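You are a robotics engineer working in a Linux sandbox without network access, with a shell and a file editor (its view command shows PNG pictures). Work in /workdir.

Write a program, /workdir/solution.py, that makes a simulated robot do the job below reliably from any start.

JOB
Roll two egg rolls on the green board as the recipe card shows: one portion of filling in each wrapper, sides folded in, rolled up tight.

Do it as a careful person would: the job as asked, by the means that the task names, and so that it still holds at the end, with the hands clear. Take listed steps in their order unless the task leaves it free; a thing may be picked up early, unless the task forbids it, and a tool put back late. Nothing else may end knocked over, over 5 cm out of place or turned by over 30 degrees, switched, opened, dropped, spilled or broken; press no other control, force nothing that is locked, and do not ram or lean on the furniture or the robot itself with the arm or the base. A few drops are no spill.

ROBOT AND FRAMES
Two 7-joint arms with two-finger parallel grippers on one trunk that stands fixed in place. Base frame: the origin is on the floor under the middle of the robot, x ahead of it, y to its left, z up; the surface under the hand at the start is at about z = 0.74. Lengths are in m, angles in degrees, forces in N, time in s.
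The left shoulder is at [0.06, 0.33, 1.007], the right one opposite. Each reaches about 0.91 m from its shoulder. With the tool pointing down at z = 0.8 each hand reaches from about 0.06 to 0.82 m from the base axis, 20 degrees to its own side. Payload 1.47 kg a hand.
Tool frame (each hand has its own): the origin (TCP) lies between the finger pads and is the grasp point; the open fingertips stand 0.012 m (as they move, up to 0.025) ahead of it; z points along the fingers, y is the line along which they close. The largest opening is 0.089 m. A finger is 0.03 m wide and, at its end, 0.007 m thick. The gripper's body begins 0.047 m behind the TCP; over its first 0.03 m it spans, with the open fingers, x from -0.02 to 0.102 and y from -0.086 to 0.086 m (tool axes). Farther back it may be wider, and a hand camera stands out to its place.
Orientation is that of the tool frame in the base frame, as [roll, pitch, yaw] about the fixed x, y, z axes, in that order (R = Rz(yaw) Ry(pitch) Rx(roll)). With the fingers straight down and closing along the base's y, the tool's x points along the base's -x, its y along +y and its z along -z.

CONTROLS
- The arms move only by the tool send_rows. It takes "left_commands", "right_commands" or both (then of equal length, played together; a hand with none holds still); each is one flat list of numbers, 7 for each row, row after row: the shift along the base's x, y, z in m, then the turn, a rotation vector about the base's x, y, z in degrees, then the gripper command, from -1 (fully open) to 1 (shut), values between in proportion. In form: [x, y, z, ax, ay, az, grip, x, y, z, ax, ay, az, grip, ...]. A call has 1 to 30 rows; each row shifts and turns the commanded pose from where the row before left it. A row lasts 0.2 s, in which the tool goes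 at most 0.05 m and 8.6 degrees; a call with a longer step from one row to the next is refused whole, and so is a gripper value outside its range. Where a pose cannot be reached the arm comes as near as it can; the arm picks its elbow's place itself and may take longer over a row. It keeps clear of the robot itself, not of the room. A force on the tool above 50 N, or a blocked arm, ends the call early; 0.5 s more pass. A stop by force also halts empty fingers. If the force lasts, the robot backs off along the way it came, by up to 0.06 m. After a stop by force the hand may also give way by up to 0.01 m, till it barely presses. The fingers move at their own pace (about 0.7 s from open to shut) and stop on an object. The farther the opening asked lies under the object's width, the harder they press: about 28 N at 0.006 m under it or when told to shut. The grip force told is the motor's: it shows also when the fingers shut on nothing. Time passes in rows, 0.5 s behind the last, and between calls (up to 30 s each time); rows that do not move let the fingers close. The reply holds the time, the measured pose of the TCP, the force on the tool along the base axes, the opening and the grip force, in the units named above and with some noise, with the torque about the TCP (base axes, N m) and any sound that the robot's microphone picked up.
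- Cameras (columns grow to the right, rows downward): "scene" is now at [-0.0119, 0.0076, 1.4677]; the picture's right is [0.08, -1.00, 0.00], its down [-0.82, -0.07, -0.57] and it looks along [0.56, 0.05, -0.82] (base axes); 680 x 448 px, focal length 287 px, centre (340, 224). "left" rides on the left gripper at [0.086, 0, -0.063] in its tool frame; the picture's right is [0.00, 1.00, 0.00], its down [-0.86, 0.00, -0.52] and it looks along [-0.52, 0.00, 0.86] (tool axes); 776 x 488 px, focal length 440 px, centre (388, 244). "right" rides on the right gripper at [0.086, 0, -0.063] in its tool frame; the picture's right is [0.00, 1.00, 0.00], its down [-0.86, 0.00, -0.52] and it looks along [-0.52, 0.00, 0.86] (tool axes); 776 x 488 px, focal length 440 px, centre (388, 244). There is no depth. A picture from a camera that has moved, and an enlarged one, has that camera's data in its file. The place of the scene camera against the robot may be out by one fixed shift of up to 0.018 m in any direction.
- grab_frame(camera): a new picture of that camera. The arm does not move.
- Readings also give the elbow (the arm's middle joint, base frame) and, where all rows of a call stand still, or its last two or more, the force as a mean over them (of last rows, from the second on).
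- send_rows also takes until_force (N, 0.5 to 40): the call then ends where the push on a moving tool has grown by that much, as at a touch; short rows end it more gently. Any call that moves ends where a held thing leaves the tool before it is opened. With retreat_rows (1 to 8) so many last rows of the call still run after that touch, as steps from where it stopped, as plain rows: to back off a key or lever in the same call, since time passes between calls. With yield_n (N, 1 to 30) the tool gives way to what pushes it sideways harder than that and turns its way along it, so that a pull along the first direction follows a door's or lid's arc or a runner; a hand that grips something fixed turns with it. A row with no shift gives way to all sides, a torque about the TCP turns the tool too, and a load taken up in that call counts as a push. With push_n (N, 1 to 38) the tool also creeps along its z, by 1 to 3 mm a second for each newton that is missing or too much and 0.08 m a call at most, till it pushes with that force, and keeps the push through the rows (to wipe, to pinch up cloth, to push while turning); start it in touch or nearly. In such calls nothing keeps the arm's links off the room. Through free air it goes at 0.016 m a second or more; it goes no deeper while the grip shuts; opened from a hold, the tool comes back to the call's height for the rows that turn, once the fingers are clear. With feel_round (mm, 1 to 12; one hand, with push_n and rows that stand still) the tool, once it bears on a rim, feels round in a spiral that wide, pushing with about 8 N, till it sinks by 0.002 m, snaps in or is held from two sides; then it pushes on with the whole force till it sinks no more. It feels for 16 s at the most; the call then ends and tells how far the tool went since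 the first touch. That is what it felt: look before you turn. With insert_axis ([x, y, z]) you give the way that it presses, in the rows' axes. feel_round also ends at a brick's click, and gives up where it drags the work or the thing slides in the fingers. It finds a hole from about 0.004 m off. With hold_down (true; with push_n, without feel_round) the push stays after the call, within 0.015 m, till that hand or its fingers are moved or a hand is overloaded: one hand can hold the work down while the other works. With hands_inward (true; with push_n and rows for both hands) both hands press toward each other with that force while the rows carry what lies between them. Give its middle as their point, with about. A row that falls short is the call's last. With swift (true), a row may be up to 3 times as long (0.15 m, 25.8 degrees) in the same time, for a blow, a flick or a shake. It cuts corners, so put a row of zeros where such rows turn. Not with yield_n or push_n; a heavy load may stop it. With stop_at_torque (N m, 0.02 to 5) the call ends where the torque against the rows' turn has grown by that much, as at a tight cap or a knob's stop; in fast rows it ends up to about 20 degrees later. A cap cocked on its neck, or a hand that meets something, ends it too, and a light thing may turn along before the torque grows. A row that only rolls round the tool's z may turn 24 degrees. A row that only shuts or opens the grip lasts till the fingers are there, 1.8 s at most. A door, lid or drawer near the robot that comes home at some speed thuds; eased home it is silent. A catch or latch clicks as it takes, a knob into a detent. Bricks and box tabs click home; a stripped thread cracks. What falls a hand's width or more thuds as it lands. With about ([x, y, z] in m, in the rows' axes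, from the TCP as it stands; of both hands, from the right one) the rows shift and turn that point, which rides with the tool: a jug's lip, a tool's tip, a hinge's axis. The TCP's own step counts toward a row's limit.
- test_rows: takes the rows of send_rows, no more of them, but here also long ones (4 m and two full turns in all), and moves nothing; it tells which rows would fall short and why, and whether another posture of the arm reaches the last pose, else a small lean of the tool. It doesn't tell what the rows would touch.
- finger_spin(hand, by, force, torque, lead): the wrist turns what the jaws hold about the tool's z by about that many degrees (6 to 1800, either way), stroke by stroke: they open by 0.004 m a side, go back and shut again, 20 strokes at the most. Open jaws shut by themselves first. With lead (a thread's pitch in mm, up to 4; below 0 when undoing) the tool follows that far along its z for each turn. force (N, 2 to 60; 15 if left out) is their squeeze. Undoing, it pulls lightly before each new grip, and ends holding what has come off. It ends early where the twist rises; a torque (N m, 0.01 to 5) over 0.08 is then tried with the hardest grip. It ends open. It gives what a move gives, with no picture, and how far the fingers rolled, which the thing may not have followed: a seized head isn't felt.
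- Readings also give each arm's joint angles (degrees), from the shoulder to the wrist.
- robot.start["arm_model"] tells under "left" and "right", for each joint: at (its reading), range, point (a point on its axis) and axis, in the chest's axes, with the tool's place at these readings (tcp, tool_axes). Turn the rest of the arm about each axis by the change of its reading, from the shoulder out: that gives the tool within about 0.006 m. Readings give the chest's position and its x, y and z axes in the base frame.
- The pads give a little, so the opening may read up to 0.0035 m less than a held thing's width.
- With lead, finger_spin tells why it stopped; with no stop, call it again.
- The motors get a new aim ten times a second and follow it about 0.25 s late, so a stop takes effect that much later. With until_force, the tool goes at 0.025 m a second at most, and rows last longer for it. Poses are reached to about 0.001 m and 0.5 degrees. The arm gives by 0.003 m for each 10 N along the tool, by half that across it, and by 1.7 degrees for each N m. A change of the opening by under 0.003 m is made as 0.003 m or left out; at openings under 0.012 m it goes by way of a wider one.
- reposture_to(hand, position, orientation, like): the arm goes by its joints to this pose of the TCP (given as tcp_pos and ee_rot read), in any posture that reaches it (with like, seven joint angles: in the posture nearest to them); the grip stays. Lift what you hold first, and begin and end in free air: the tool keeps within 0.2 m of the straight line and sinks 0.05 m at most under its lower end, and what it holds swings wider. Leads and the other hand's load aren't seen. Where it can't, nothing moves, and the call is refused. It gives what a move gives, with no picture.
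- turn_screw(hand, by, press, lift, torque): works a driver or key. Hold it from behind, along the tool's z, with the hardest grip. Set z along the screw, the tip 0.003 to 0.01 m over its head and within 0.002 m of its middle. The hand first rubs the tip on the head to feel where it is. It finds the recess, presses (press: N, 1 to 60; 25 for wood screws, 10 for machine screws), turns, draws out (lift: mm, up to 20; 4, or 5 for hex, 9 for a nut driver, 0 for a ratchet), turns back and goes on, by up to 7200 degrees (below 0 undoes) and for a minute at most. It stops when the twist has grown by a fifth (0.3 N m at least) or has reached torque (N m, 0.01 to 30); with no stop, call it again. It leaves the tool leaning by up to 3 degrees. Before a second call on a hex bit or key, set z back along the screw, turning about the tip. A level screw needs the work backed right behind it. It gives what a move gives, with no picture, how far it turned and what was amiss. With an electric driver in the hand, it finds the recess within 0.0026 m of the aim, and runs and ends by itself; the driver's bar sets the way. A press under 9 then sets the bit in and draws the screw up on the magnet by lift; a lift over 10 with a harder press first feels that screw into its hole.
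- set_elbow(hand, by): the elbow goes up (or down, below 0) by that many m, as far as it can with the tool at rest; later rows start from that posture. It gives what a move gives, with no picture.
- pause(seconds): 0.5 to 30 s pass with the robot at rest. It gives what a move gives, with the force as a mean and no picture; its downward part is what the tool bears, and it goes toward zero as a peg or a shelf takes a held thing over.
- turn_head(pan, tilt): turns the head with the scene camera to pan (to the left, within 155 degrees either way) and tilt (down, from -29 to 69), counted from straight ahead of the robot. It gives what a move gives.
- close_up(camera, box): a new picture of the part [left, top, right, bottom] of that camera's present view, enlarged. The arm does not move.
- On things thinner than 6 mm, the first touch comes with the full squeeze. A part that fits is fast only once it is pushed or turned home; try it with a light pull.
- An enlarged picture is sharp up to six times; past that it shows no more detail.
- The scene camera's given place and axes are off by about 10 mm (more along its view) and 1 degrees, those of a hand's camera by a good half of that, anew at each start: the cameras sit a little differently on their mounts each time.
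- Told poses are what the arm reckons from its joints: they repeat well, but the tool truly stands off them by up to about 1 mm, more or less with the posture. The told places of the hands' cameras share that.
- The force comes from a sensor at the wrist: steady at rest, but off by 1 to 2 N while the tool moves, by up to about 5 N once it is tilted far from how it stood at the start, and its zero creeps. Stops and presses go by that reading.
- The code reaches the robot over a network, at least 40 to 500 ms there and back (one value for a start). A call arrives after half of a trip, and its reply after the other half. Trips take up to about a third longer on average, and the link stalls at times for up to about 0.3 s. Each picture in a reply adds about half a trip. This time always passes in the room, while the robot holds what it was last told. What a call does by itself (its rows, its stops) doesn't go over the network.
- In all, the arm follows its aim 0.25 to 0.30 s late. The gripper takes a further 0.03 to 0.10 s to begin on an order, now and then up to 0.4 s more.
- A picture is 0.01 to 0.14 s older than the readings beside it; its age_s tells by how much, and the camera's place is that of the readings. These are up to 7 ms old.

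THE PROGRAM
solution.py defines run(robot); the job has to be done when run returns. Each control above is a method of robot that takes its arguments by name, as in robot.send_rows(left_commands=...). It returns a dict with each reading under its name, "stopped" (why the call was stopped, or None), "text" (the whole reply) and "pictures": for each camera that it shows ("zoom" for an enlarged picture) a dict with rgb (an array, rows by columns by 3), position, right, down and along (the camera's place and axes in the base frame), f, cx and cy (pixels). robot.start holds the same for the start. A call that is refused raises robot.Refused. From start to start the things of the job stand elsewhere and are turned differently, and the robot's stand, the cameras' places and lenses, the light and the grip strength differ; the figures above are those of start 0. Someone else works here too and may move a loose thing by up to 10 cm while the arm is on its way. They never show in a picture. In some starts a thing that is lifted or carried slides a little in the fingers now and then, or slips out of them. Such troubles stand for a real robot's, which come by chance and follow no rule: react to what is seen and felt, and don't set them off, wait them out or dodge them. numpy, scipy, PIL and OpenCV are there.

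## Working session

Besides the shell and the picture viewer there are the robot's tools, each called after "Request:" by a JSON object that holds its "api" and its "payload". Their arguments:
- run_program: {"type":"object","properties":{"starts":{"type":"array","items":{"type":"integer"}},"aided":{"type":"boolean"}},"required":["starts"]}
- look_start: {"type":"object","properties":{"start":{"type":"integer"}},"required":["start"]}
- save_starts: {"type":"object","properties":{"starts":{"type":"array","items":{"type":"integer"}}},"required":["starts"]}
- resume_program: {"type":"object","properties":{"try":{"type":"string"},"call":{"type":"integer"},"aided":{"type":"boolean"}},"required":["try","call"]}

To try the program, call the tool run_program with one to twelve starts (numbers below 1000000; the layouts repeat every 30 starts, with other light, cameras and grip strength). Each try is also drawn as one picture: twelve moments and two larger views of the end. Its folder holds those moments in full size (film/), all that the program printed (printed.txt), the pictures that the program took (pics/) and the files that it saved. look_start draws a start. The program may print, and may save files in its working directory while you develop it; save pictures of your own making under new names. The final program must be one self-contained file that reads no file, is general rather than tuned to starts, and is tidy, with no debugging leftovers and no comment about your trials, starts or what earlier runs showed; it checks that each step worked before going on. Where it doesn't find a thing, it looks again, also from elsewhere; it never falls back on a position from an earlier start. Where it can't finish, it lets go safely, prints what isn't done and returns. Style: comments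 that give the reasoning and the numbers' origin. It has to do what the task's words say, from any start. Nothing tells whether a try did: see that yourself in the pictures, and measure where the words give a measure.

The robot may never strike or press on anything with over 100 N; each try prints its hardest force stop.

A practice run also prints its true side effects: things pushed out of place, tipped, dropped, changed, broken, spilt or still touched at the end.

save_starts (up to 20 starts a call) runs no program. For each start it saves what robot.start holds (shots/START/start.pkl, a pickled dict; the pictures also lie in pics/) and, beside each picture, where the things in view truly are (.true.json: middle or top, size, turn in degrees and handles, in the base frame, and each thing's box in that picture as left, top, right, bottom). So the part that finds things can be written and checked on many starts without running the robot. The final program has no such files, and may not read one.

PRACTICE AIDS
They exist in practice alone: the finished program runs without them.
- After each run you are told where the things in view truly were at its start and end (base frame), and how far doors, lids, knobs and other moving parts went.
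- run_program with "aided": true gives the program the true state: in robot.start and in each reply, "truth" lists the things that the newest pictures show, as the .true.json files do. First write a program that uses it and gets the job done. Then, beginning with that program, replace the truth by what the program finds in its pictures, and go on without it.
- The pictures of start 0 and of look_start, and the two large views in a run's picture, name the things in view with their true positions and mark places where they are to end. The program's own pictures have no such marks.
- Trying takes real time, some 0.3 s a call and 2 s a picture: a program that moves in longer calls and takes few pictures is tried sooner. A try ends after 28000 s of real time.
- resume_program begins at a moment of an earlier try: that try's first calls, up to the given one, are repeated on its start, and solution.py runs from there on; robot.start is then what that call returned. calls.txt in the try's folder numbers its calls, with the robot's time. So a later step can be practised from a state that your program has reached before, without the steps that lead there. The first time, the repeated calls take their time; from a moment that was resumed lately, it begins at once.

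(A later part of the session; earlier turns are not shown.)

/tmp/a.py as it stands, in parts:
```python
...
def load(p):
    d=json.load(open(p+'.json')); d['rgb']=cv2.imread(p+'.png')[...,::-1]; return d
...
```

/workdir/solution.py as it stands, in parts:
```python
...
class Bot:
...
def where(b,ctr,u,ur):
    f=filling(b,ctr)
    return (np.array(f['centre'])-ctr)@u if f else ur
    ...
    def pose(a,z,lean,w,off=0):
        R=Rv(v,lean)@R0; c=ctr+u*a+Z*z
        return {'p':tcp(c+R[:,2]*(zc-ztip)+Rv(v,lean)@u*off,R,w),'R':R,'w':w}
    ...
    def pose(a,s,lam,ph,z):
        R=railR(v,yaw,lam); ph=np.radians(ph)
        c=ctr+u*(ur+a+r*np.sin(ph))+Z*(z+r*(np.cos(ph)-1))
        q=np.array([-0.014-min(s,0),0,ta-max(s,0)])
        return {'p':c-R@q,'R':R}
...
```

View /tmp/m.png

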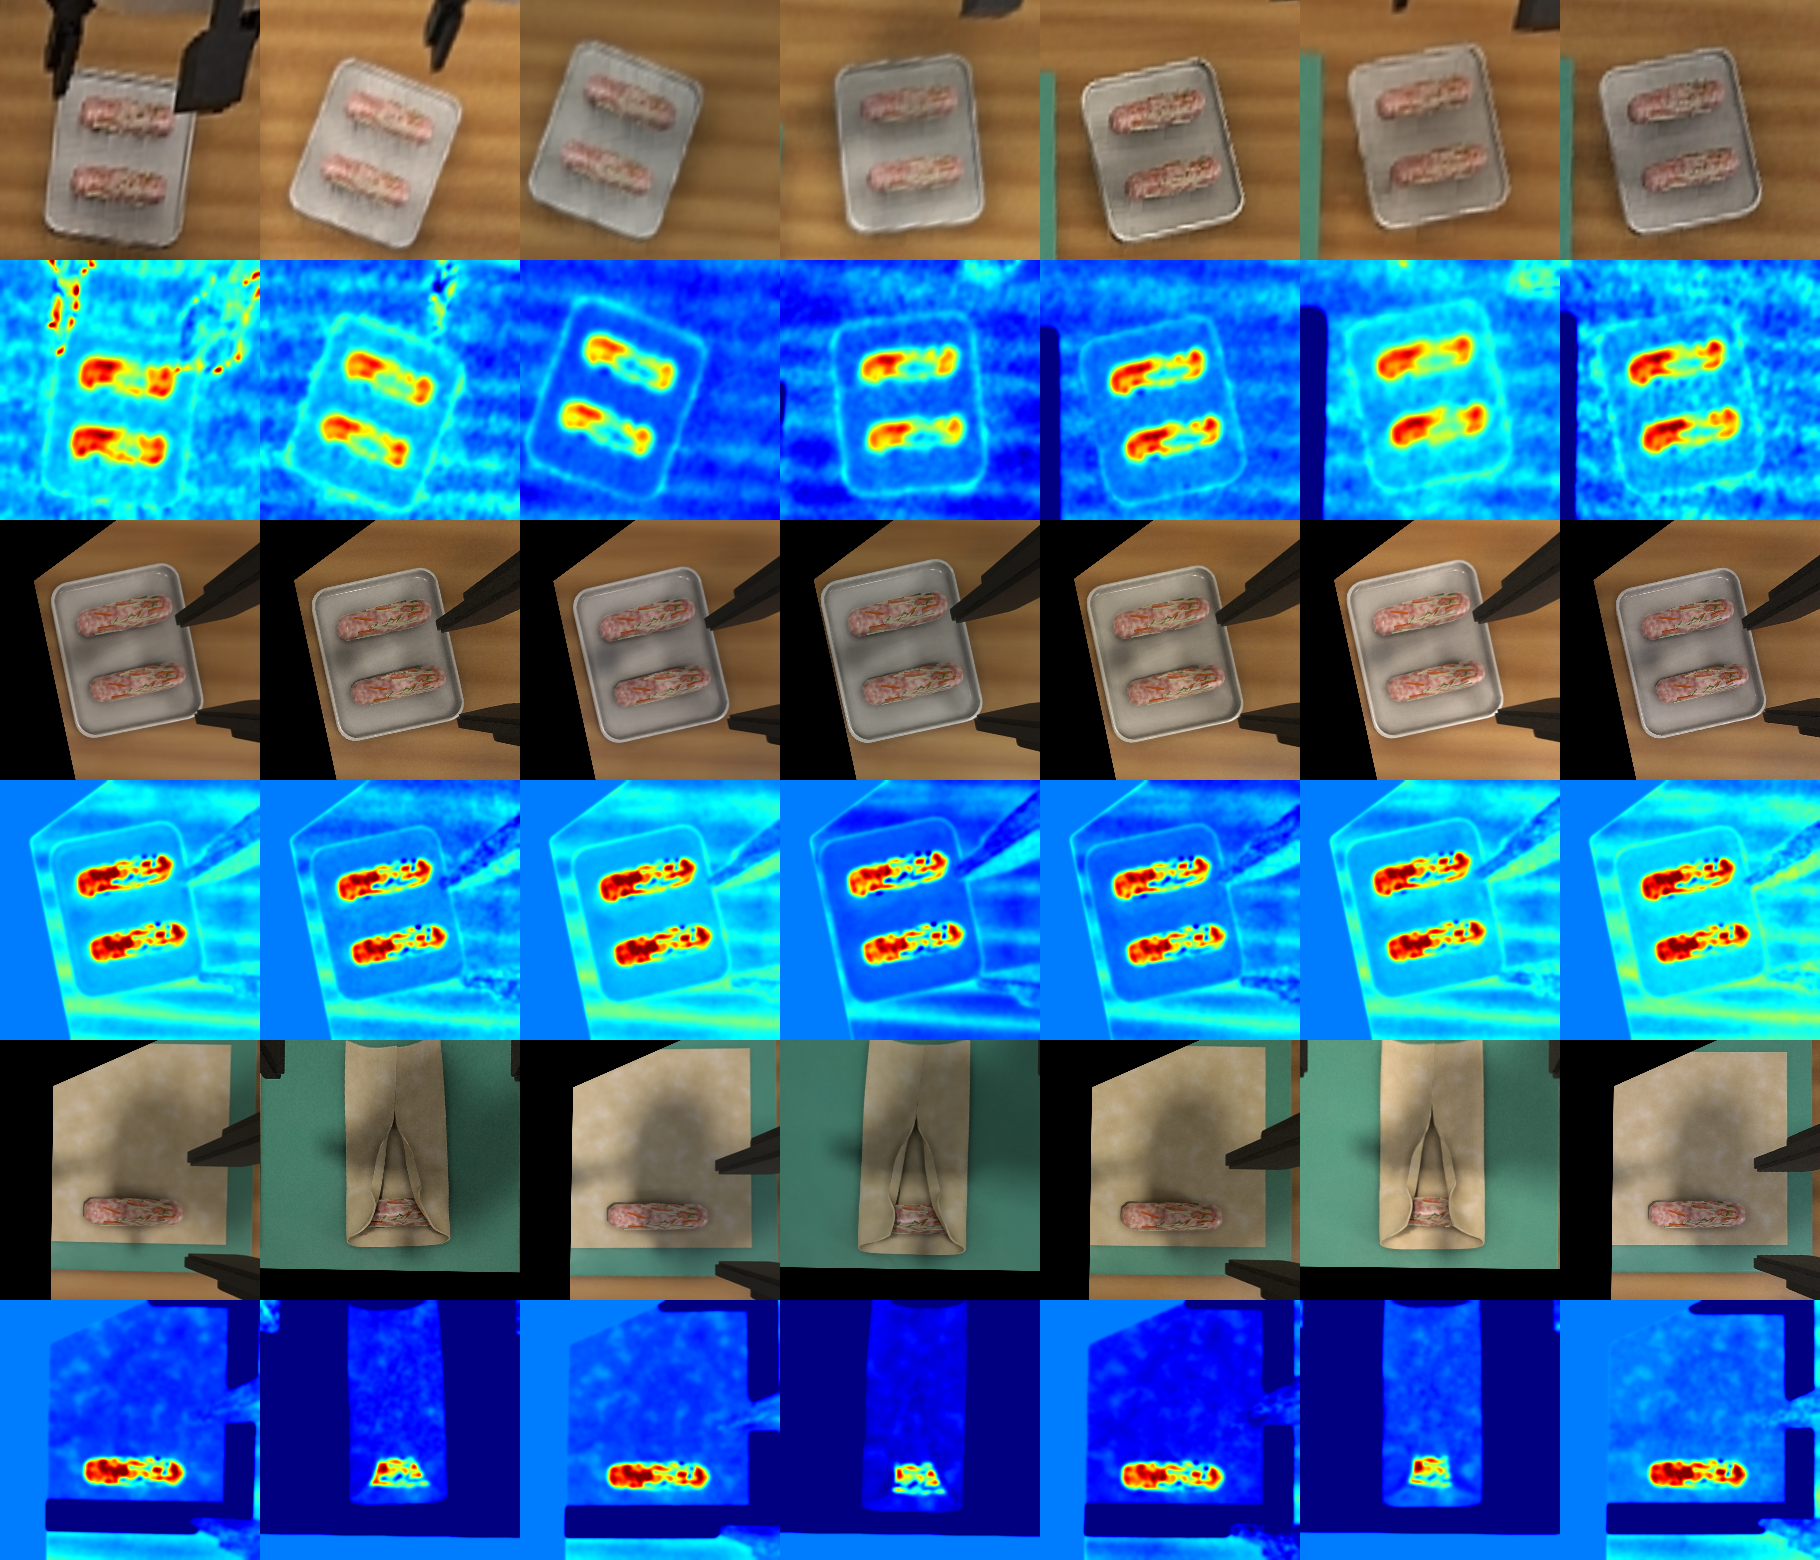

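```bash
mkdir -p /workdir/dev2; cd /workdir/dev2; cat > main.py <<'EOF'
"""Roll two egg rolls on the green board."""
import cv2
import numpy as np
from scipy.optimize import least_squares
from scipy.spatial.transform import Rotation

UP = np.array([0.0, 0.0, 1.0])

TABLE_Z = 0.74
BOARD_HALF = np.array([0.14, 0.265])
BOARD_THICK = 0.012
SHEET = 0.215
SHEET_THICK = 0.002
FILLING = np.array([0.095, 0.029, 0.023])
FRONT_GAP = 0.035

WIDEST = 0.0888
FINGER_HALF = 0.015
CAMERA_IN_TOOL = np.array([0.086, 0.0, -0.063])
REACH = 0.69


class GiveUp(Exception):
    """A step failed and there is no safe way to go on with it."""


# ---------------------------------------------------------------- geometry

def attitude(angles):
    """Tool orientation for (yaw, pitch, roll); all zero is fingers down, camera ahead."""
    return Rotation.from_euler('ZYX', angles, degrees=True).as_matrix() @ np.diag([1.0, -1.0, -1.0])


def tip_ahead(opening):
    """How far the fingertips stand ahead of the TCP: they swing on links 0.055 m long."""
    sideways = 0.0355 - (WIDEST - opening) / 2
    return np.sqrt(0.055 ** 2 - sideways ** 2) - 0.030


def tcp_for(point, angles, opening, offset=0.0):
    """TCP that puts the middle of the fingertips (or a point offset along tool x) at point."""
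    return point - attitude(angles) @ [offset, 0.0, tip_ahead(opening)]


def nearest_turn(angle, to, period):
    return to + (angle - to + period / 2) % period - period / 2


class Frame:
    """A place and a heading: u runs the way of rolling, v to its left."""

    def __init__(self, origin, yaw):
        self.origin, self.yaw = np.array(origin, float), float(yaw)
        self.u = np.array([np.cos(np.radians(yaw)), np.sin(np.radians(yaw)), 0.0])
        self.v = np.cross(UP, self.u)

    def at(self, u=0.0, v=0.0, z=0.0):
        return self.origin + np.multiply.outer(u, self.u) + np.multiply.outer(v, self.v) + z * UP

    def local(self, points):
        return (points - self.origin) @ np.stack([self.u, self.v], 1)

    def moved(self, u=0.0, v=0.0, turn=0.0, z=0.0):
        return Frame(self.at(u, v, z), self.yaw + turn)


# ---------------------------------------------------------------- seeing

class View:
    """A picture with its camera; mount is the camera's shift and turn off its told pose."""

    def __init__(self, picture, mount=np.zeros(6)):
        self.picture = picture
        told = np.array([picture['right'], picture['down'], picture['along']]).T
        self.eye = np.array(picture['position']) + told @ mount[:3]
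        self.axes = told @ Rotation.from_rotvec(mount[3:]).as_matrix()
        self.focal, self.centre = picture['f'], np.array([picture['cx'], picture['cy']]) - 0.5

    def pixels(self, points):
        local = (points - self.eye) @ self.axes
        return self.centre + self.focal * local[..., :2] / np.maximum(local[..., 2:], 1e-3)

    def ground(self, pixels, z):
        rays = np.c_[(pixels - self.centre) / self.focal, np.ones(len(pixels))] @ self.axes.T
        return self.eye + rays * (z - self.eye[2]) / rays[:, 2:]


class Plan:
    """A view redrawn from above on the level of a frame, in cells of 1 mm."""

    def __init__(self, view, frame, half):
        self.view, self.frame, self.half = view, frame, np.array(half)
        u, v = np.meshgrid(*[np.arange(-h, h, 0.001) for h in half], indexing='ij')
        pixels = view.pixels(frame.at(u, v)).astype(np.float32)
        rgb = cv2.remap(np.array(view.picture['rgb'], np.float32), pixels, None, cv2.INTER_LINEAR)
        red, green, blue = np.log(cv2.GaussianBlur(rgb, (0, 0), 0.8) + 4).transpose(2, 0, 1)
        # Colour ratios hold in light and shade. ln(R/G) is -0.5 on the board, 0.1 on a wrapper.
        self.board = (red - green < -0.2) & (green > blue)
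        # The fingers are nearly black, as is all outside the picture.
        self.lit = green > np.log(48)
        # Pink: red over green, less the yellowness that wrapper and wood have too.
        self.pink = red - green - 0.6 * (green - blue)

    def metres(self, cells):
        return np.asarray(cells) * 0.001 - self.half

    def rectangle(self, mask):
        """Frame (u along the short side, heading ahead) and sides of the least box round mask."""
        corners = self.metres(cv2.boxPoints(cv2.minAreaRect(np.argwhere(mask).astype(np.float32))))
        sides = sorted([corners[1] - corners[0], corners[2] - corners[1]], key=np.linalg.norm)
        turn = nearest_turn(np.degrees(np.arctan2(sides[0][1], sides[0][0])), 0, 180)
        return self.frame.moved(*corners.mean(0), turn), np.linalg.norm(sides, axis=1)

    def dough(self):
        """Mask of the piece of wrapper, flat or folded, that lies nearest the plan's middle."""
        inside = cv2.fillConvexPoly(np.zeros(self.board.shape, np.uint8), hull(self.board), 1) > 0
        pieces = blobs(morph(inside & self.lit & ~self.board, cv2.MORPH_OPEN, 5), 3000)
        middle = self.half * 1000
        return min(pieces, key=lambda m: np.linalg.norm(np.argwhere(m).mean(0) - middle), default=None)

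    def pink_mask(self):
        """Cells that are pinker than what lies around them (a filling: by 0.1 to 0.3)."""
        smooth = cv2.GaussianBlur(np.where(self.lit, np.maximum(self.pink, -0.05), 0), (0, 0), 1.5)
        levels = np.clip((smooth + 0.1) * 500, 0, 255).astype(np.uint8)
        excess = (levels.astype(float) - cv2.medianBlur(levels, 91)) / 500
        return morph((excess > 0.07) & self.lit, cv2.MORPH_CLOSE, 11), excess

    def fillings(self):
        """Frames of all fillings in view, v along their length."""
        mask, excess = self.pink_mask()
        found = []
        for blob in blobs(morph(mask, cv2.MORPH_OPEN, 5), 1000):
            frame, (width, length) = self.rectangle(blob)
            if 0.018 < width < 0.045 and 0.075 < length < 0.115 and np.percentile(excess[blob], 85) > 0.12:
                found.append(frame)
        return found


def morph(mask, operation, size):
    disc = cv2.getStructuringElement(cv2.MORPH_ELLIPSE, (size, size))
    return cv2.morphologyEx(mask.astype(np.uint8), operation, disc) > 0


def blobs(mask, least):
    """The connected parts of mask that have at least so many cells, largest first."""
    _, labels, stats, _ = cv2.connectedComponentsWithStats(mask.astype(np.uint8))
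    areas = stats[1:, cv2.CC_STAT_AREA]
    return [labels == i + 1 for i in np.argsort(-areas) if areas[i] >= least]


def hull(mask):
    parts = blobs(mask, 400)
    cells = np.argwhere(np.any(parts, axis=0))[:, ::-1] if parts else np.zeros((1, 2))
    return cv2.convexHull(cells.astype(np.int32))


def sheet_outline(view, guess):
    """First fit of a flat wrapper near guess, and the pixels where it borders on the board."""
    plan = Plan(view, guess.moved(z=SHEET_THICK / 2), (0.2, 0.2))
    sheet = plan.dough()
    if sheet is None or not 0.8 < sheet.sum() * 1e-6 / SHEET ** 2 < 1.15:
        return None
    frame, _ = plan.rectangle(sheet)
    border = (sheet & morph(plan.board, cv2.MORPH_DILATE, 3)) | (plan.board & morph(sheet, cv2.MORPH_DILATE, 3))
    pixels = view.pixels(plan.frame.at(*plan.metres(np.argwhere(border)[::4]).T))
    return Frame(frame.at(z=-SHEET_THICK / 2), nearest_turn(frame.yaw, guess.yaw, 90)), pixels


def fit_square(pictures, outlines, start, mount, free_mount):
    """Fit the wrapper's square to its outline in some pictures, and the camera's mount if free.

    Returns the frame, the mount and the typical miss in m.
    """
    spread = np.array([0.005] * 3 + [0.01] * 3)   # a hand camera sits off by 5 mm and 0.5 degrees

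    def unpack(x):
        return start.moved(x[0], x[1], 100 * x[2]), x[3:] if free_mount else mount

    def misses(x):
        frame, camera = unpack(x)
        points = [View(picture, camera).ground(pixels, frame.origin[2] + SHEET_THICK / 2)
                  for picture, pixels in zip(pictures, outlines)]
        off = np.abs(frame.local(np.vstack(points))).max(1) - SHEET / 2
        return np.r_[off, 0.001 * camera / spread]

    fit = least_squares(misses, np.zeros(9 if free_mount else 3), loss='soft_l1', f_scale=0.001, x_scale=0.01)
    return (*unpack(fit.x), np.percentile(np.abs(fit.fun), 75))


def slope(x, y):
    """Median slope over all pairs, which ears and notches in an outline do not sway."""
    i, j = np.triu_indices(len(x), 1)
    return np.median((y[j] - y[i]) / (x[j] - x[i]))


class Packet:
    """A folded or part-rolled wrapper as seen from above.

    frame: at the middle of its near end, heading along it. length: from there to the far edge.
    sides: v of its right and left outline beside the filling.
    """

    def __init__(self, view, guess, length):
        self.frame = None
        for _ in range(3):
            # The outline that counts is that of the roll, at about the filling's middle height.
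            plan = Plan(view, guess.moved(u=length / 2, z=0.015), (0.2, 0.16))
            mask = plan.dough()
            if mask is None:
                return
            u, v = plan.metres(np.argwhere(mask)).T
            near = np.percentile(u, 0.5)
            head = v[u < near + 0.05]
            middle = (head.min() + head.max()) / 2
            columns = np.flatnonzero(np.abs(plan.metres(np.c_[np.zeros(mask.shape[1]), np.arange(mask.shape[1])])[:, 1] - middle) < 0.035)[::2]
            columns = columns[mask[:, columns].any(0)]
            if len(columns) < 20:
                return
            first = mask[:, columns].argmax(0)
            last = len(mask) - 1 - mask[::-1, columns].argmax(0)
            rows = np.arange(int(np.median(first)) + 10, int(np.median(last)) - 10, 2)
            turn = -slope(columns, first)
            if len(rows) > 80:
                centres = np.array([np.flatnonzero(mask[row]).mean() for row in rows])
                turn = slope(rows, centres)
            near, far = plan.metres(np.c_[[np.median(first), np.median(last)], [0, 0]])[:, 0]
            # The far edge lies on the board, so it is sighted down to that level.
            edge = view.ground(view.pixels(plan.frame.at(far, middle))[None], guess.origin[2] + 0.004)[0]
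            guess = plan.frame.moved(near, middle, np.degrees(np.arctan(turn)), z=-0.015)
            length = guess.local(edge)[0]
        self.frame, self.length = guess, length
        self.width = head.max() - head.min()
        self.tail_off = np.mean(v[u > far - 0.02]) - middle
        pink, _ = plan.pink_mask()
        spots = blobs(pink & mask, 100)
        self.pink = self.frame.local(plan.frame.at(*plan.metres(np.argwhere(spots[0])).T)) if spots else None


# ---------------------------------------------------------------- moving

class Hand:
    """One arm with its camera."""

    def __init__(self, robot, side):
        self.robot, self.side, self.reading = robot, side, robot.start
        self.sign = 1 if side == 'left' else -1
        self.shoulder = np.array(robot.start['chest position']) + robot.start['arm_model'][side]['point'][0]
        # The last joint is at mid range at yaw 0, which the left hand nears from below and the
        # right from above.
        self.angles = np.array([nearest_turn(self.read('ee_rot')[2], -180 * self.sign, 360), 0.0, 0.0])
        self.opening = WIDEST
        self.mount = None
        self.parked = self.flat = False

    def read(self, name):
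        return np.array(self.reading[f'{self.side}_{name}'])

    @property
    def pos(self):
        return self.read('tcp_pos')

    @property
    def rot(self):
        return Rotation.from_euler('xyz', self.read('ee_rot'), degrees=True).as_matrix()

    @property
    def tip(self):
        return self.pos + self.rot[:, 2] * tip_ahead(self.read('width'))

    def reaches(self, point):
        return 0.2 < np.linalg.norm((point - self.shoulder)[:2]) < REACH

    def send(self, steps, **options):
        """Play steps (shift, turn, opening); returns why they were stopped, or None."""
        self.parked = False
        rows = [[*shift, *turn, np.clip(1 - 2 * opening / WIDEST, -1, 1)] for shift, turn, opening in steps]
        self.opening = steps[-1][2]
        for first in range(0, len(rows), 30):
            commands = np.ravel(rows[first:first + 30]).tolist()
            self.reading = self.robot.send_rows(**{f'{self.side}_commands': commands}, **options)
            if self.reading['stopped']:
                return self.reading['stopped']
        return None

    def steps_through(self, poses):
        """Steps from the present pose through poses (TCP, angles, opening)."""
        steps, pos, rot = [], self.pos, self.rot
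        for target, angles, opening in poses:
            turn = Rotation.from_matrix(attitude(angles) @ rot.T).as_rotvec(degrees=True)
            steps.append((target - pos, turn, opening))
            pos, rot = target, attitude(angles)
        return steps

    def move(self, target=None, angles=None, opening=None, step=0.035, rows=1, ramp=False, holding=False):
        """Go straight to a pose. With holding, returns False where the held thing gets lost."""
        target = self.pos if target is None else target
        angles = self.angles if angles is None else np.array(angles, float)
        opening = self.opening if opening is None else opening
        for _ in range(4):
            now = Rotation.from_matrix(self.rot @ attitude((0, 0, 0))).as_euler('ZYX', degrees=True)
            now[0] = nearest_turn(now[0], self.angles[0], 360)
            count = int(max(rows, np.ceil(np.linalg.norm(target - self.pos) / step),
                            np.ceil(np.linalg.norm(angles - now) / 7.5)))
            stopped = self.send(self.steps_through(
                [(self.pos + (target - self.pos) * t, now + (angles - now) * t,
                  self.opening + (opening - self.opening) * t if ramp else opening)
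                 for t in np.arange(1, count + 1) / count]))
            self.angles = (now + angles) / 2
            # Coming off something soft also reads as the loss of a held thing.
            if stopped and 'left the tool' not in stopped:
                raise GiveUp(f'the {self.side} arm met something: {stopped}')
            if stopped and holding:
                return False
            miss = Rotation.from_matrix(attitude(angles) @ self.rot.T).magnitude()
            if not stopped and np.linalg.norm(target - self.pos) < 0.004 and np.degrees(miss) < 3:
                self.angles = angles
                return True
        raise GiveUp(f'the {self.side} arm does not reach {np.round(target, 3)}')

    def touch(self, depth, force):
        """Sink by depth at the most, till the push grows by force; tells whether it did."""
        count = int(np.ceil(depth / 0.002))
        stopped = self.send([(-UP * depth / count, np.zeros(3), self.opening)] * count, until_force=force)
        return stopped is not None

    def press(self, force, shift=np.zeros(3), turn=0.0, rows=3, opening=None):
        """Shift and turn (about the vertical) in so many rows while pushing straight down."""
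        openings = np.linspace(self.opening, self.opening if opening is None else opening, rows + 1)[1:]
        steps = [(shift / rows, UP * turn / rows, width) for width in openings]
        while steps:
            stopped = self.send(steps[:30], push_n=float(force), insert_axis=[0, 0, -1])
            if stopped and 'left the tool' not in stopped:
                raise GiveUp(f'the {self.side} arm met something: {stopped}')
            steps = steps[int(stopped.split('row ')[1].split()[0]) if stopped else 30:]
        self.angles = self.angles + [turn, 0, 0]

    def rise(self, z):
        if self.pos[2] < z - 0.005:
            self.move(np.r_[self.pos[:2], z])

    def travel(self, target, angles, opening=WIDEST, safe_z=0.85):
        """Up, across and down, so that the fingers clear all that lies on the table."""
        flat = angles[1] < -45
        self.rise(safe_z)
        if flat != self.flat:
            # Laid flat right in front of the robot, the wrist folds upward and stays so;
            # laid flat farther out, it would hang down into the table.
            porch = np.array([0.36, 0.0, TABLE_Z + 0.17])
            self.move(porch, (0, -72 if self.flat else 0, 0))
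            self.move(porch, (0, -72 if flat else 0, 0))
            self.flat = flat
        self.move(np.r_[target[:2], max(target[2], safe_z)], angles, opening)
        if target[2] < safe_z:
            self.move(target, step=0.02)

    def park(self):
        if not self.parked:
            self.travel(np.array([0.27, 0.53 * self.sign, TABLE_Z + 0.28]), (0, 0, 0), safe_z=TABLE_Z + 0.17)
            self.parked = True

    def look(self, eye=None, angles=None):
        """A view from here, or with the camera at eye."""
        if eye is not None:
            self.travel(eye - attitude(angles) @ CAMERA_IN_TOOL, angles)
        picture = self.robot.grab_frame(camera=self.side)['pictures'][self.side]
        return View(picture, np.zeros(6) if self.mount is None else self.mount)


# ---------------------------------------------------------------- the job

class Cook:
    def __init__(self, robot):
        self.robot = robot
        self.hands = [Hand(robot, 'left'), Hand(robot, 'right')]
        self.board = None
        self.sheets = []
        self.z = TABLE_Z + BOARD_THICK
        self.felt = False

    def use(self, hand):
        for other in self.hands:
            if other is not hand:
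                other.park()
        return hand

    def hand_for(self, frame):
        """The hand whose shoulder lies best beside the lane: 0.33 m to its side."""
        return min(self.hands, key=lambda hand: abs(self.beside(hand, frame) - 0.33))

    @staticmethod
    def beside(hand, frame):
        return hand.sign * frame.local(hand.shoulder)[1]

    def overviews(self):
        """Plans of the table from the head, first as it stands, then turned other ways."""
        for hand in self.hands:
            hand.park()
        for aim in (None, (0, 55), (25, 50), (-25, 50)):
            if aim:
                self.robot.turn_head(pan=aim[0], tilt=aim[1])
            view = View(self.robot.grab_frame(camera='scene')['pictures']['scene'])
            yield Plan(view, Frame([0.52, 0.05, self.z], 0), (0.42, 0.65))

    def find_board(self):
        for plan in self.overviews():
            for green in blobs(plan.board, 20000)[:1]:
                board, size = plan.rectangle(green)
                inside = cv2.fillConvexPoly(np.zeros(green.shape, np.uint8), hull(green), 1) > 0
                sheets = blobs(morph(inside & ~green, cv2.MORPH_OPEN, 15), 30000)
                if np.abs(size - 2 * BOARD_HALF).max() < 0.04 and len(sheets) == 2:
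                    frames = [plan.rectangle(sheet)[0] for sheet in sheets]
                    frames = [Frame(f.origin, nearest_turn(f.yaw, board.yaw, 90)) for f in frames]
                    self.board = board
                    self.sheets = sorted(frames, key=lambda f: board.local(f.origin)[1])
                    return
        raise GiveUp('the green board with two wrappers is not in sight')

    def feel_level(self, hand, frame):
        angles = (frame.yaw, 0, 0)
        hand.travel(tcp_for(frame.at(u=-0.05, z=0.03), angles, 0.04), angles, 0.04)
        if not hand.touch(0.05, 2):
            raise GiveUp('no board under the wrapper')
        self.z = hand.tip[2] - SHEET_THICK
        for place in [self.board] + self.sheets:
            place.origin[2] = self.z
        self.felt = True

    def look_flat(self, hand, frame, yaw=None):
        yaw = frame.yaw if yaw is None else yaw
        return hand.look(Frame(frame.origin, yaw).at(u=0.06, z=0.3), (yaw, -15, 0))

    def calibrate(self, hand, index):
        """Find how the hand's camera sits, from three views of one wrapper."""
        self.use(hand)
        if not self.felt:
            self.feel_level(hand, self.sheets[index])
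        for _ in range(3):
            guess = self.sheets[index]
            way = guess.origin - hand.shoulder
            bearing = np.degrees(np.arctan2(way[1], way[0]))
            views = [self.look_flat(hand, guess, bearing + turn) for turn in (-75, 0, 75)]
            found = [sheet_outline(view, guess) for view in views]
            if all(found):
                frame, mount, miss = fit_square([view.picture for view in views], [f[1] for f in found],
                                                found[1][0], None, True)
                if miss < 0.0012:
                    hand.mount = mount
                    self.note('calibrated', hand=hand, frame=frame, miss=miss)
                    self.sheets[index] = frame
                    return
            self.find_board()
        raise GiveUp(f'the {hand.side} camera does not make out a wrapper')

    def measure_sheet(self, hand, index):
        """Look at a flat wrapper; returns the view."""
        self.use(hand)
        for _ in range(3):
            view = self.look_flat(hand, self.sheets[index])
            found = sheet_outline(view, self.sheets[index])
            if found:
                frame, _, miss = fit_square([view.picture], [found[1]], found[0], hand.mount, False)
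                if miss < 0.002:
                    self.sheets[index] = frame
                    self.note('sheet', frame=frame, miss=miss)
                    return view
            self.find_board()
        raise GiveUp('a wrapper does not lie flat and in sight')

    def note(self, what, **things):
        pass

    # -- step 1

    def filling_level(self, point):
        """Height of what a filling lies on: a wrapper, or the dish's floor, 5 mm over the table."""
        on_board = (np.abs(self.board.local(point)) < BOARD_HALF).all()
        return self.z + SHEET_THICK if on_board else self.z - BOARD_THICK + 0.005

    def loose_filling(self, taken):
        """A filling that is none of those already in place, the nearest to the board first."""
        for plan in self.overviews():
            found = [f for f in plan.fillings()
                     if all(np.linalg.norm((f.origin - t)[:2]) > 0.05 for t in taken)
                     and any(hand.reaches(f.origin) for hand in self.hands)]
            if found:
                return min(found, key=lambda f: np.linalg.norm(f.origin - self.board.origin))
        raise GiveUp('no filling in sight')

    def grip_angles(self, hand, frame):
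        return (nearest_turn(frame.yaw + 90, -60 * hand.sign, 180), 0, 0)

    def pick(self, hand, filling):
        self.use(hand)
        for _ in range(3):
            level = self.filling_level(filling.origin)
            above = np.r_[filling.origin[:2], level + 0.11]
            hand.travel(above, self.grip_angles(hand, filling))
            middle = Frame(np.r_[above[:2], level + FILLING[2] / 2], filling.yaw)
            found = Plan(hand.look(), middle, (0.16, 0.16)).fillings()
            if not found:
                return False
            filling = min(found, key=lambda f: np.linalg.norm(f.origin - middle.origin))
            self.note('filling', frame=filling)
            if np.linalg.norm(filling.origin - middle.origin) < 0.03:
                break
        else:
            return False
        angles = self.grip_angles(hand, filling)
        hand.move(tcp_for(filling.at(z=0.025), angles, 0.048), angles, 0.048)
        if hand.touch(hand.tip[2] - level - 0.004, 1.5):
            if hand.tip[2] > level + 0.012:
                return False
            hand.move(hand.pos + 0.002 * UP)
        hand.move(opening=0.034)
        hand.move(opening=0.026, rows=2)
        self.note('grip', hand=hand)
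        return hand.read('grasp_force') > 0.4

    def carry(self, hand, filling, goal):
        if self.pick(hand, filling):
            over_floor = hand.tip[2] - self.filling_level(hand.tip)
            angles = self.grip_angles(hand, goal)
            down = tcp_for(goal.at(z=SHEET_THICK + over_floor + 0.0005), angles, hand.opening)
            high = down[2] + 0.032
            if (hand.move(np.r_[hand.pos[:2], high], step=0.015, holding=True)
                    and hand.move(np.r_[down[:2], high], angles, step=0.025, holding=True)):
                hand.move(down, step=0.008, holding=True)
            hand.move(opening=0.045, rows=3, ramp=True)
        hand.move(hand.pos + 0.06 * UP, step=0.02)

    def fill(self, index, taken):
        """Lay one filling across the wrapper near its front; returns its place."""
        viewer = self.hands[1 - index]
        for _ in range(10):
            view = self.measure_sheet(viewer, index)
            sheet = self.sheets[index]
            goal = sheet.moved(u=self.front_gap(index) - SHEET / 2)
            plan = Plan(view, sheet.moved(z=SHEET_THICK + FILLING[2] / 2), (0.2, 0.2))
            lying = [f for f in plan.fillings() if np.abs(sheet.local(f.origin)).max() < SHEET / 2 + 0.02]
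            if lying:
                filling = min(lying, key=lambda f: np.linalg.norm(f.origin - goal.origin))
                off, skew = goal.local(filling.origin), nearest_turn(filling.yaw - goal.yaw, 0, 180)
                self.note('placed', frame=filling, off=off, skew=skew)
                if abs(off[0]) < 0.003 and abs(off[1]) < 0.004 and abs(skew) < 3.5:
                    return filling
            else:
                filling = self.loose_filling(taken)
            able = [hand for hand in (viewer, self.hands[index]) if hand.reaches(filling.origin)]
            hand = next((hand for hand in able if hand.reaches(goal.origin)), None)
            if hand is None:
                # Only the other hand reaches the wrapper: set the filling down where both do.
                hand = able[0]
                while not hand.reaches(goal.origin):
                    goal = goal.moved(v=0.01 * hand.sign)
            self.carry(hand, filling, goal)
        raise GiveUp('the filling would not stay in its place')

    def front_gap(self, index):
        return FRONT_GAP

    # -- step 2

    def pinch_and_fold(self, hand, edge, side):
        """Fold in the side (1 left, -1 right) whose edge is at the frame's origin."""
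        out = side * edge.v
        inside, opening, tilt = 0.022, 0.034, 2
        angles = np.array([edge.yaw, 0, -side * tilt])
        hand.travel(tcp_for(edge.at(v=side * (opening / 2 - inside), z=0.008), angles, opening), angles, opening)
        hand.touch(0.012, 2)
        hand.press(4, rows=2)
        hand.press(4, -out * (opening - 0.008) / 2, rows=4, opening=0.008)
        hand.press(4, rows=1, opening=0.0)
        self.note('pinch', hand=hand)
        if hand.read('width') > 0.0015:
            start = hand.tip
            across = SHEET / 2 - 0.016 + (start - edge.origin) @ out
            arc = []
            for k in np.arange(1, 11) / 10:
                sweep = 0.8 * np.pi * k
                tip = start - out * across * (1 - np.cos(sweep)) / (1 - np.cos(0.8 * np.pi)) + UP * 0.035 * np.sin(sweep)
                leaning = angles + [0, 0, side * 25 * k]
                arc.append((tcp_for(tip, leaning, 0.01), leaning, 0.0))
            hand.send(hand.steps_through(arc))
            hand.angles = arc[-1][1]
        hand.move(opening=0.016, rows=2)
        hand.move(hand.pos - 0.04 * hand.rot[:, 2], step=0.014)

    def open_edge(self, view, sheet, side):
        """Frame of the wrapper as its side's edge now lies, or None if that side is folded."""
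        plan = Plan(view, sheet.moved(z=SHEET_THICK), (0.2, 0.2))
        mask = plan.dough()
        if mask is None:
            raise GiveUp('the wrapper is out of sight')
        u, v = plan.metres(np.argwhere(mask)).T
        stations = np.arange(-0.07, 0.071, 0.01)
        edge = np.array([side * np.max(side * v[np.abs(u - a) < 0.003], initial=0) for a in stations])
        self.note('edge', side=side, edge=edge[::2].round(3))
        if np.median(side * edge) < 0.085:
            return None
        turn = slope(stations, edge)
        strip = side * (v - np.median(edge)) > -0.03
        ahead = (u[strip].min() + u[strip].max()) / 2
        return sheet.moved(ahead, np.median(edge) - side * SHEET / 2, np.degrees(np.arctan(turn)))

    def fold_sides(self, hand, index, filling):
        sheet = self.sheets[index]
        along = sheet.local(filling.origin)[0]
        view = self.look_flat(self.use(hand), sheet)
        for side in (-1, 1):
            for attempt in range(4):
                found = self.open_edge(view, sheet, side)
                if found is None:
                    break
                if attempt == 3:
                    raise GiveUp('a side would not stay folded in')
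                sheet = found
                self.pinch_and_fold(hand, sheet.moved(along + 0.04, side * SHEET / 2), side)
                view = self.look_flat(hand, sheet)
        packet = self.packet_in(view, sheet.moved(u=-SHEET / 2), SHEET)
        angles = (packet.frame.yaw, 0, 0)
        for u in (0.185, 0.143, 0.1):
            tail = packet.frame.at(u, packet.tail_off * u / SHEET, 0.012)
            hand.travel(tcp_for(tail, angles, 0.085), angles, 0.085, safe_z=self.z + 0.075)
            hand.touch(0.014, 3)
            hand.press(8)
        return packet

    def packet_in(self, view, guess, length):
        packet = Packet(view, guess, length)
        if packet.frame is None:
            raise GiveUp('the wrapper is out of sight')
        self.note('packet', packet=packet)
        return packet

    # -- steps 3 and 4

    def look_packet(self, hand, packet, pitch=-50):
        frame = packet.frame
        if pitch > -45:
            view = self.look_flat(hand, frame.moved(u=packet.length / 2))
        else:
            view = hand.look(frame.at(u=0.015, z=0.25), (frame.yaw, pitch, 0))
        return self.packet_in(view, frame, packet.length)

    def drag(self, hand, packet, goal):
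        """Slide the packet by its tail till its frame is goal."""
        frame = packet.frame
        hold = min(0.1, packet.length - 0.012)
        angles = (frame.yaw, 0, 0)
        hand.travel(tcp_for(frame.at(hold, 0, 0.02), angles, 0.065), angles, 0.065)
        hand.touch(0.02, 2)
        hand.press(3)
        shift, turn = goal.at(hold) - frame.at(hold), goal.yaw - frame.yaw
        hand.press(3, shift, turn, rows=int(max(np.linalg.norm(shift) / 0.005, abs(turn) / 1.5)) + 1)
        hand.move(hand.pos + 0.03 * UP, step=0.008)
        packet.frame = goal

    def lane(self, index, packet):
        """Where the packet has to lie for a hand to roll it: that hand and the frame."""
        frame = packet.frame
        hand = self.hand_for(frame)
        end = frame.moved(u=packet.length)
        lack = 0.21 - self.beside(hand, frame)
        if lack > 0.01:
            shift = np.clip(hand.sign * self.board.local(end.origin)[1] - 0.04, 0, lack)
            lever = -end.local(hand.shoulder)[0]
            end = end.moved(v=-hand.sign * shift, turn=hand.sign * np.degrees(np.arcsin((lack - shift) / lever)))
        return hand, end.moved(u=-packet.length)

    def stroke(self, hand, frame, start, advance, nose, force, opening, height):
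        """Roll the packet on by advance under the fingers' sides."""
        angles = (frame.yaw, nose - 90, 0)
        hand.travel(tcp_for(frame.at(start, 0, 0.065), angles, WIDEST, -FINGER_HALF), angles, safe_z=self.z + 0.085)
        hand.move(rows=4)
        free = hand.read('contact_force'), hand.read('torque')
        hand.move(tcp_for(frame.at(start, 0, height), angles, opening, -FINGER_HALF), opening=opening,
                  rows=5, ramp=True)
        hand.touch(height - 0.015, 2.5)
        push = force + free[0][2]
        hand.press(push)
        way = (frame.u + attitude(angles)[:, 2]) * advance
        parts = 6
        for _ in range(parts):
            self.note('stroke', hand=hand, frame=frame, free=free)
            hand.press(push, way / parts, rows=int(np.ceil(advance / parts / 0.0018)))
        self.note('stroke', hand=hand, frame=frame, free=free)
        hand.move(hand.pos + 0.016 * UP, step=0.002)

    def roll_up(self, index, packet):
        hand, goal = self.lane(index, packet)
        self.use(hand)
        if np.linalg.norm(goal.origin - packet.frame.origin) > 0.008:
            self.drag(hand, packet, goal)
        for _ in range(7):
            packet = self.look_packet(hand, packet)
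            if packet.length < 0.064:
                return packet
            far = self.board.local(packet.frame.at(packet.length))[0]
            if packet.length < 0.175 and far > 0.075:
                near = self.board.local(packet.frame.origin)[0]
                self.drag(hand, packet, packet.frame.moved(u=-min(far - 0.05, near + 0.11)))
                packet = self.look_packet(hand, packet)
            self.next_stroke(hand, packet)
        raise GiveUp('the roll would not close')

    def next_stroke(self, hand, packet):
        if packet.length > 0.175:
            core = np.mean(np.percentile(packet.pink[:, 0], [5, 95])) if packet.pink is not None else packet.length - SHEET + FRONT_GAP
            self.stroke(hand, packet.frame, core + 0.003, 0.068, 12, 9, 0.06, 0.036)
            packet.frame, packet.length = packet.frame.moved(u=0.06), packet.length - 0.06
        else:
            core = 0.027
            advance = min(0.078, packet.length - core + 0.004)
            self.stroke(hand, packet.frame, core, advance, 15, 9, 0.065, 0.046)
            packet.frame, packet.length = packet.frame.moved(u=advance - 0.02), packet.length - advance + 0.02

    def work(self):
        self.find_board()
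        self.calibrate(self.hands[0], 1)
        self.calibrate(self.hands[1], 0)
        left = self.fill(1, [])
        right = self.fill(0, [left.origin])
        for index, filling in enumerate((right, left)):
            try:
                packet = self.fold_sides(self.hand_for(self.sheets[index]), index, filling)
                self.roll_up(index, packet)
            except GiveUp as trouble:
                print(f'Not done: the {("right", "left")[index]} roll: {trouble}')

    def clear(self):
        for hand in self.hands:
            hand.park()


def run(robot):
    cook = Cook(robot)
    try:
        cook.work()
    except GiveUp as trouble:
        print(f'Not done: {trouble}')
    cook.clear()
EOF
cat > devlayer.py <<'EOF'


# ======================================================== dev layer (logging only)
import pickle, time, traceback
LOG = open('log.txt', 'a')
def log(*a): print(*a, file=LOG, flush=True)
def r3(x, n=3): return np.round(np.array(x, float), n).tolist()

class Spy:
    def __init__(s, robot): s.r = robot; s.start = robot.start; s.Refused = robot.Refused; s.truth = None; s.n = 0; s.pic = None
    def __getattr__(s, name):
        def call(**kw):
            r = getattr(s.r, name)(**kw); s.n += 1
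            if name in ('grab_frame', 'close_up'):
                s.truth = r.get('truth'); s.pic = list(r['pictures'].values())[0]
            if name == 'send_rows':
                h = 'left' if 'left_commands' in kw else 'right'
                log('   .%d t=%s %s n=%d %s p=%s F=%s w=%s g=%s %s %s' % (s.n, r['time'], h[0], len(kw[h + '_commands']) // 7, 'P' if 'push_n' in kw else 'U' if 'until_force' in kw else '-', r[h + '_tcp_pos'], r[h + '_contact_force'], r[h + '_width'], r[h + '_grasp_force'], (r['stopped'] or '')[:60], r.get('sound') or ''))
            return r
        return call

class DevCook(Cook):
    count = 0; tag = 'x'
    def near(s, name, p):
        ts = [t for t in (s.robot.truth or []) if name in t['name'] and np.linalg.norm((np.array(t['centre']) - p)[:2]) < 0.13]
        return min(ts, key=lambda t: np.linalg.norm(np.array(t['centre']) - p), default=None)
    def keep(s, name):
        cv2.imwrite(name + '.jpg', np.ascontiguousarray(np.array(s.robot.pic['rgb'], np.uint8)[..., ::-1]))
    def note(s, what, **k):
        out = ''
        f = k.get('frame')
        if what in ('calibrated', 'sheet'):
            t = s.near('wrapper', f.origin); out = 'miss %.4f z %.4f' % (k['miss'], s.z)
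            if t: out += ' err %s' % r3(f.local(np.array(t['own_corners']).mean(0)), 4)
            if what == 'calibrated': out += ' mount %s' % r3(k['hand'].mount, 4)
        elif what in ('filling', 'placed'):
            t = s.near('pork', f.origin)
            if t: out = 'err %s yawerr %.1f tilt %s' % (r3(f.local(np.array(t['centre'])), 4), nearest_turn(t['yaw'] + 90 - f.yaw, 0, 180), t['tilt'])
            if what == 'placed': out += ' off %s skew %.1f' % (r3(k['off'], 4), k['skew'])
        elif what in ('grip', 'pinch'): out = 'w %s g %s' % (k['hand'].read('width'), k['hand'].read('grasp_force'))
        elif what == 'packet':
            p = k['packet']; s.count += 1; name = '%s%02d' % (s.tag, s.count); s.keep(name)
            out = '%s at %s yaw %.1f L %.3f W %.3f tail %.3f' % (name, r3(s.board.local(p.frame.origin)), p.frame.yaw, p.length, p.width, p.tail_off)
            if p.pink is not None: out += ' pink %s n%d' % (r3(np.percentile(p.pink[:, 0], [5, 95])), len(p.pink))
            t = s.near('pork', p.frame.origin); w = s.near('wrapper', p.frame.at(p.length / 2))
            if t: out += ' | core %s skew %.0f tilt %s' % (r3(p.frame.local(np.array(t['centre']))), nearest_turn(t['yaw'] + 90 - p.frame.yaw, 0, 180), t['tilt'])
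            if w: out += ' | far %s top %.3f open %s' % (r3(p.frame.local(np.array(w['own_corners'])[2:].mean(0))), w['top_z'] - s.z, w['lies_open'])
        elif what == 'stroke':
            h = k['hand']; F = h.read('contact_force') - k['free'][0]; T = h.read('torque') - k['free'][1]
            x = -(T @ f.v + 0.008 * (F @ f.u)) / max(F[2], 1)
            out = 'tcp %.3f z %.4f F %.1f %.1f %.1f contact %.3f (%.3f) side %.3f' % (f.local(h.pos)[0], h.pos[2] - s.z, F @ f.u, F @ f.v, F[2], f.local(h.pos)[0] + x, x, T @ f.u / max(F[2], 1))
        else: out = ' '.join('%s=%s' % kv for kv in k.items())
        log(what, '#%d' % s.robot.n, out)
    def fold_sides(s, hand, index, filling):
        s.tag = 'RL'[index]; s.count = 0; log('==', s.tag, hand.side)
        return super().fold_sides(hand, index, filling)

def run(robot):
    cook = COOK(Spy(robot))
    try:
        cook.work()
    except GiveUp as trouble:
        print(f'Not done: {trouble}')
    except Exception:
        print(traceback.format_exc())
    cook.clear()
COOK = DevCook
EOF
cat > mk.sh <<'EOF'
#!/bin/bash
cd /workdir/dev2; cat main.py devlayer.py "$@" > ../solution.py; python3 -m pyflakes main.py 2>/dev/null; python3 -c "import ast;ast.parse(open('/workdir/solution.py').read())"
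EOF
chmod +x mk.sh; cat > t1.py <<'EOF'
import sys,pickle,json,glob,time
sys.path.insert(0,'/workdir/dev2')
from main import *
for s in sorted(glob.glob('/workdir/shots/*'),key=lambda x:int(x.split('/')[-1])):
    st=pickle.load(open(s+'/start.pkl','rb')); T=json.load(open(s+'/pics/000_scene.true.json'))['things']
    t0=time.time()
    plan=Plan(View(st['pictures']['scene']),Frame([0.52,0.05,0.752],0),(0.42,0.65))
    g=blobs(plan.board,20000); out=s.split('/')[-1]
    if g:
        b,size=plan.rectangle(g[0]); tb=[t for t in T if 'green' in t['name']][0]
        inside = cv2.fillConvexPoly(np.zeros(g[0].shape, np.uint8), hull(g[0]), 1) > 0
        sheets = blobs(morph(inside & ~g[0], cv2.MORPH_OPEN, 15), 30000)
        out+=' board err %s yaw %.1f size %s sheets %d'%(b.local(np.array(tb['centre'])).round(3),b.yaw-tb['yaw']-90,size.round(3),len(sheets))
    fs=plan.fillings()
    for f in fs:
        t=min([t for t in T if 'pork' in t['name']],key=lambda t:np.linalg.norm(f.origin-t['centre']))
        out+=' | %s %.0f'%((f.origin-t['centre'])[:2].round(3),nearest_turn(t['yaw']+90-f.yaw,0,180))
    print(out,'%.1fs'%(time.time()-t0))
EOF
python3 t1.py
```

```text
0 board err [-0.02 -0.  ] yaw -0.4 size [0.282 0.525] sheets 2 | [ 0.028 -0.001] -1 | [ 0.031 -0.003] -1 0.2s
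1 board err [0.024 0.001] yaw 0.2 size [0.276 0.523] sheets 1 | [-0.015  0.004] -2 | [-0.015  0.004] -1 0.1s
2 board err [ 0.023 -0.001] yaw -0.2 size [0.278 0.52 ] sheets 2 | [-0.02   0.006] 1 | [-0.019  0.006] 2 0.1s
3 board err [ 0.025 -0.002] yaw 1.2 size [0.274 0.507] sheets 2 | [-0.007  0.014] -1 | [-0.009  0.015] -2 0.1s
4 board err [0.003 0.001] yaw -0.3 size [0.279 0.512] sheets 2 | [-0.004  0.008] 2 | [-0.003  0.009] 0 0.1s
5 board err [0.024 0.004] yaw 0.9 size [0.267 0.508] sheets 2 | [-0.012  0.01 ] -1 | [-0.014  0.011] -1 | [0.279 0.353] 68 0.1s
6 board err [ 0.008 -0.002] yaw 0.8 size [0.271 0.513] sheets 2 | [0.001 0.011] 0 | [0.001 0.009] -0 0.1s
7 board err [-0.009 -0.002] yaw -0.2 size [0.28  0.524] sheets 2 | [ 0.013 -0.002] 3 | [ 0.012 -0.   ] 1 0.1s
8 board err [ 0.03  -0.008] yaw -1.0 size [0.278 0.523] sheets 2 | [-0.03   0.008] -1 | [-0.03   0.009] -0 0.1s
9 board err [ 0.001 -0.036] yaw -1.1 size [0.289 0.549] sheets 2 | [0.    0.028] 0 | [0.    0.029] 1 0.2s
10 board err [0.005 0.008] yaw -0.7 size [0.278 0.521] sheets 2 | [-0.004 -0.006] -0 | [-0.004 -0.005] -0 0.2s
11 board err [ 0.006 -0.013] yaw 0.0 size [0.276 0.516] sheets 2 | [-0.004  0.019] 0 | [-0.001  0.02 ] -0 0.2s
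12 board err [ 0.004 -0.009] yaw 0.9 size [0.275 0.52 ] sheets 2 | [0.003 0.012] -1 | [0.004 0.01 ] -1 0.2s
13 board err [-0.001 -0.013] yaw -1.1 size [0.277 0.516] sheets 2 | [-0.007  0.02 ] -1 | [-0.006  0.022] 1 0.1s
14 board err [0.009 0.003] yaw -1.1 size [0.274 0.517] sheets 2 | [-0.011  0.005] 0 | [-0.011  0.003] 0 0.2s
37 board err [-0.011  0.01 ] yaw -0.6 size [0.281 0.525] sheets 2 | [ 0.012 -0.013] 0 | [ 0.012 -0.015] -0 0.1s
67 board err [0.022 0.005] yaw 0.3 size [0.267 0.508] sheets 2 | [-0.02   0.009] 0 | [-0.017  0.008] -0 0.1s
97 board err [0.018 0.022] yaw -0.0 size [0.275 0.518] sheets 2 | [-0.014 -0.018] 0 0.1s
127 board err [0.014 0.009] yaw 0.3 size [0.276 0.518] sheets 2 | [-0.007 -0.007] -1 | [-0.007 -0.006] -2 0.1s
157 board err [0.022 0.004] yaw 1.3 size [0.273 0.516] sheets 2 | [-0.011  0.001] -1 | [-0.008  0.001] -2 0.1s
187 board err [0.013 0.002] yaw 0.6 size [0.277 0.522] sheets 2 | [-0.003 -0.002] 1 | [-0.004 -0.001] -0 0.1s
217 board err [0.    0.009] yaw -0.0 size [0.275 0.516] sheets 2 | [ 0.004 -0.007] -1 | [0.2   0.448] -84 0.1s
247 board err [ 0.007 -0.004] yaw 0.3 size [0.279 0.525] sheets 2 | [-0.001  0.003] 0 | [-0.     0.002] -1 0.1s
```

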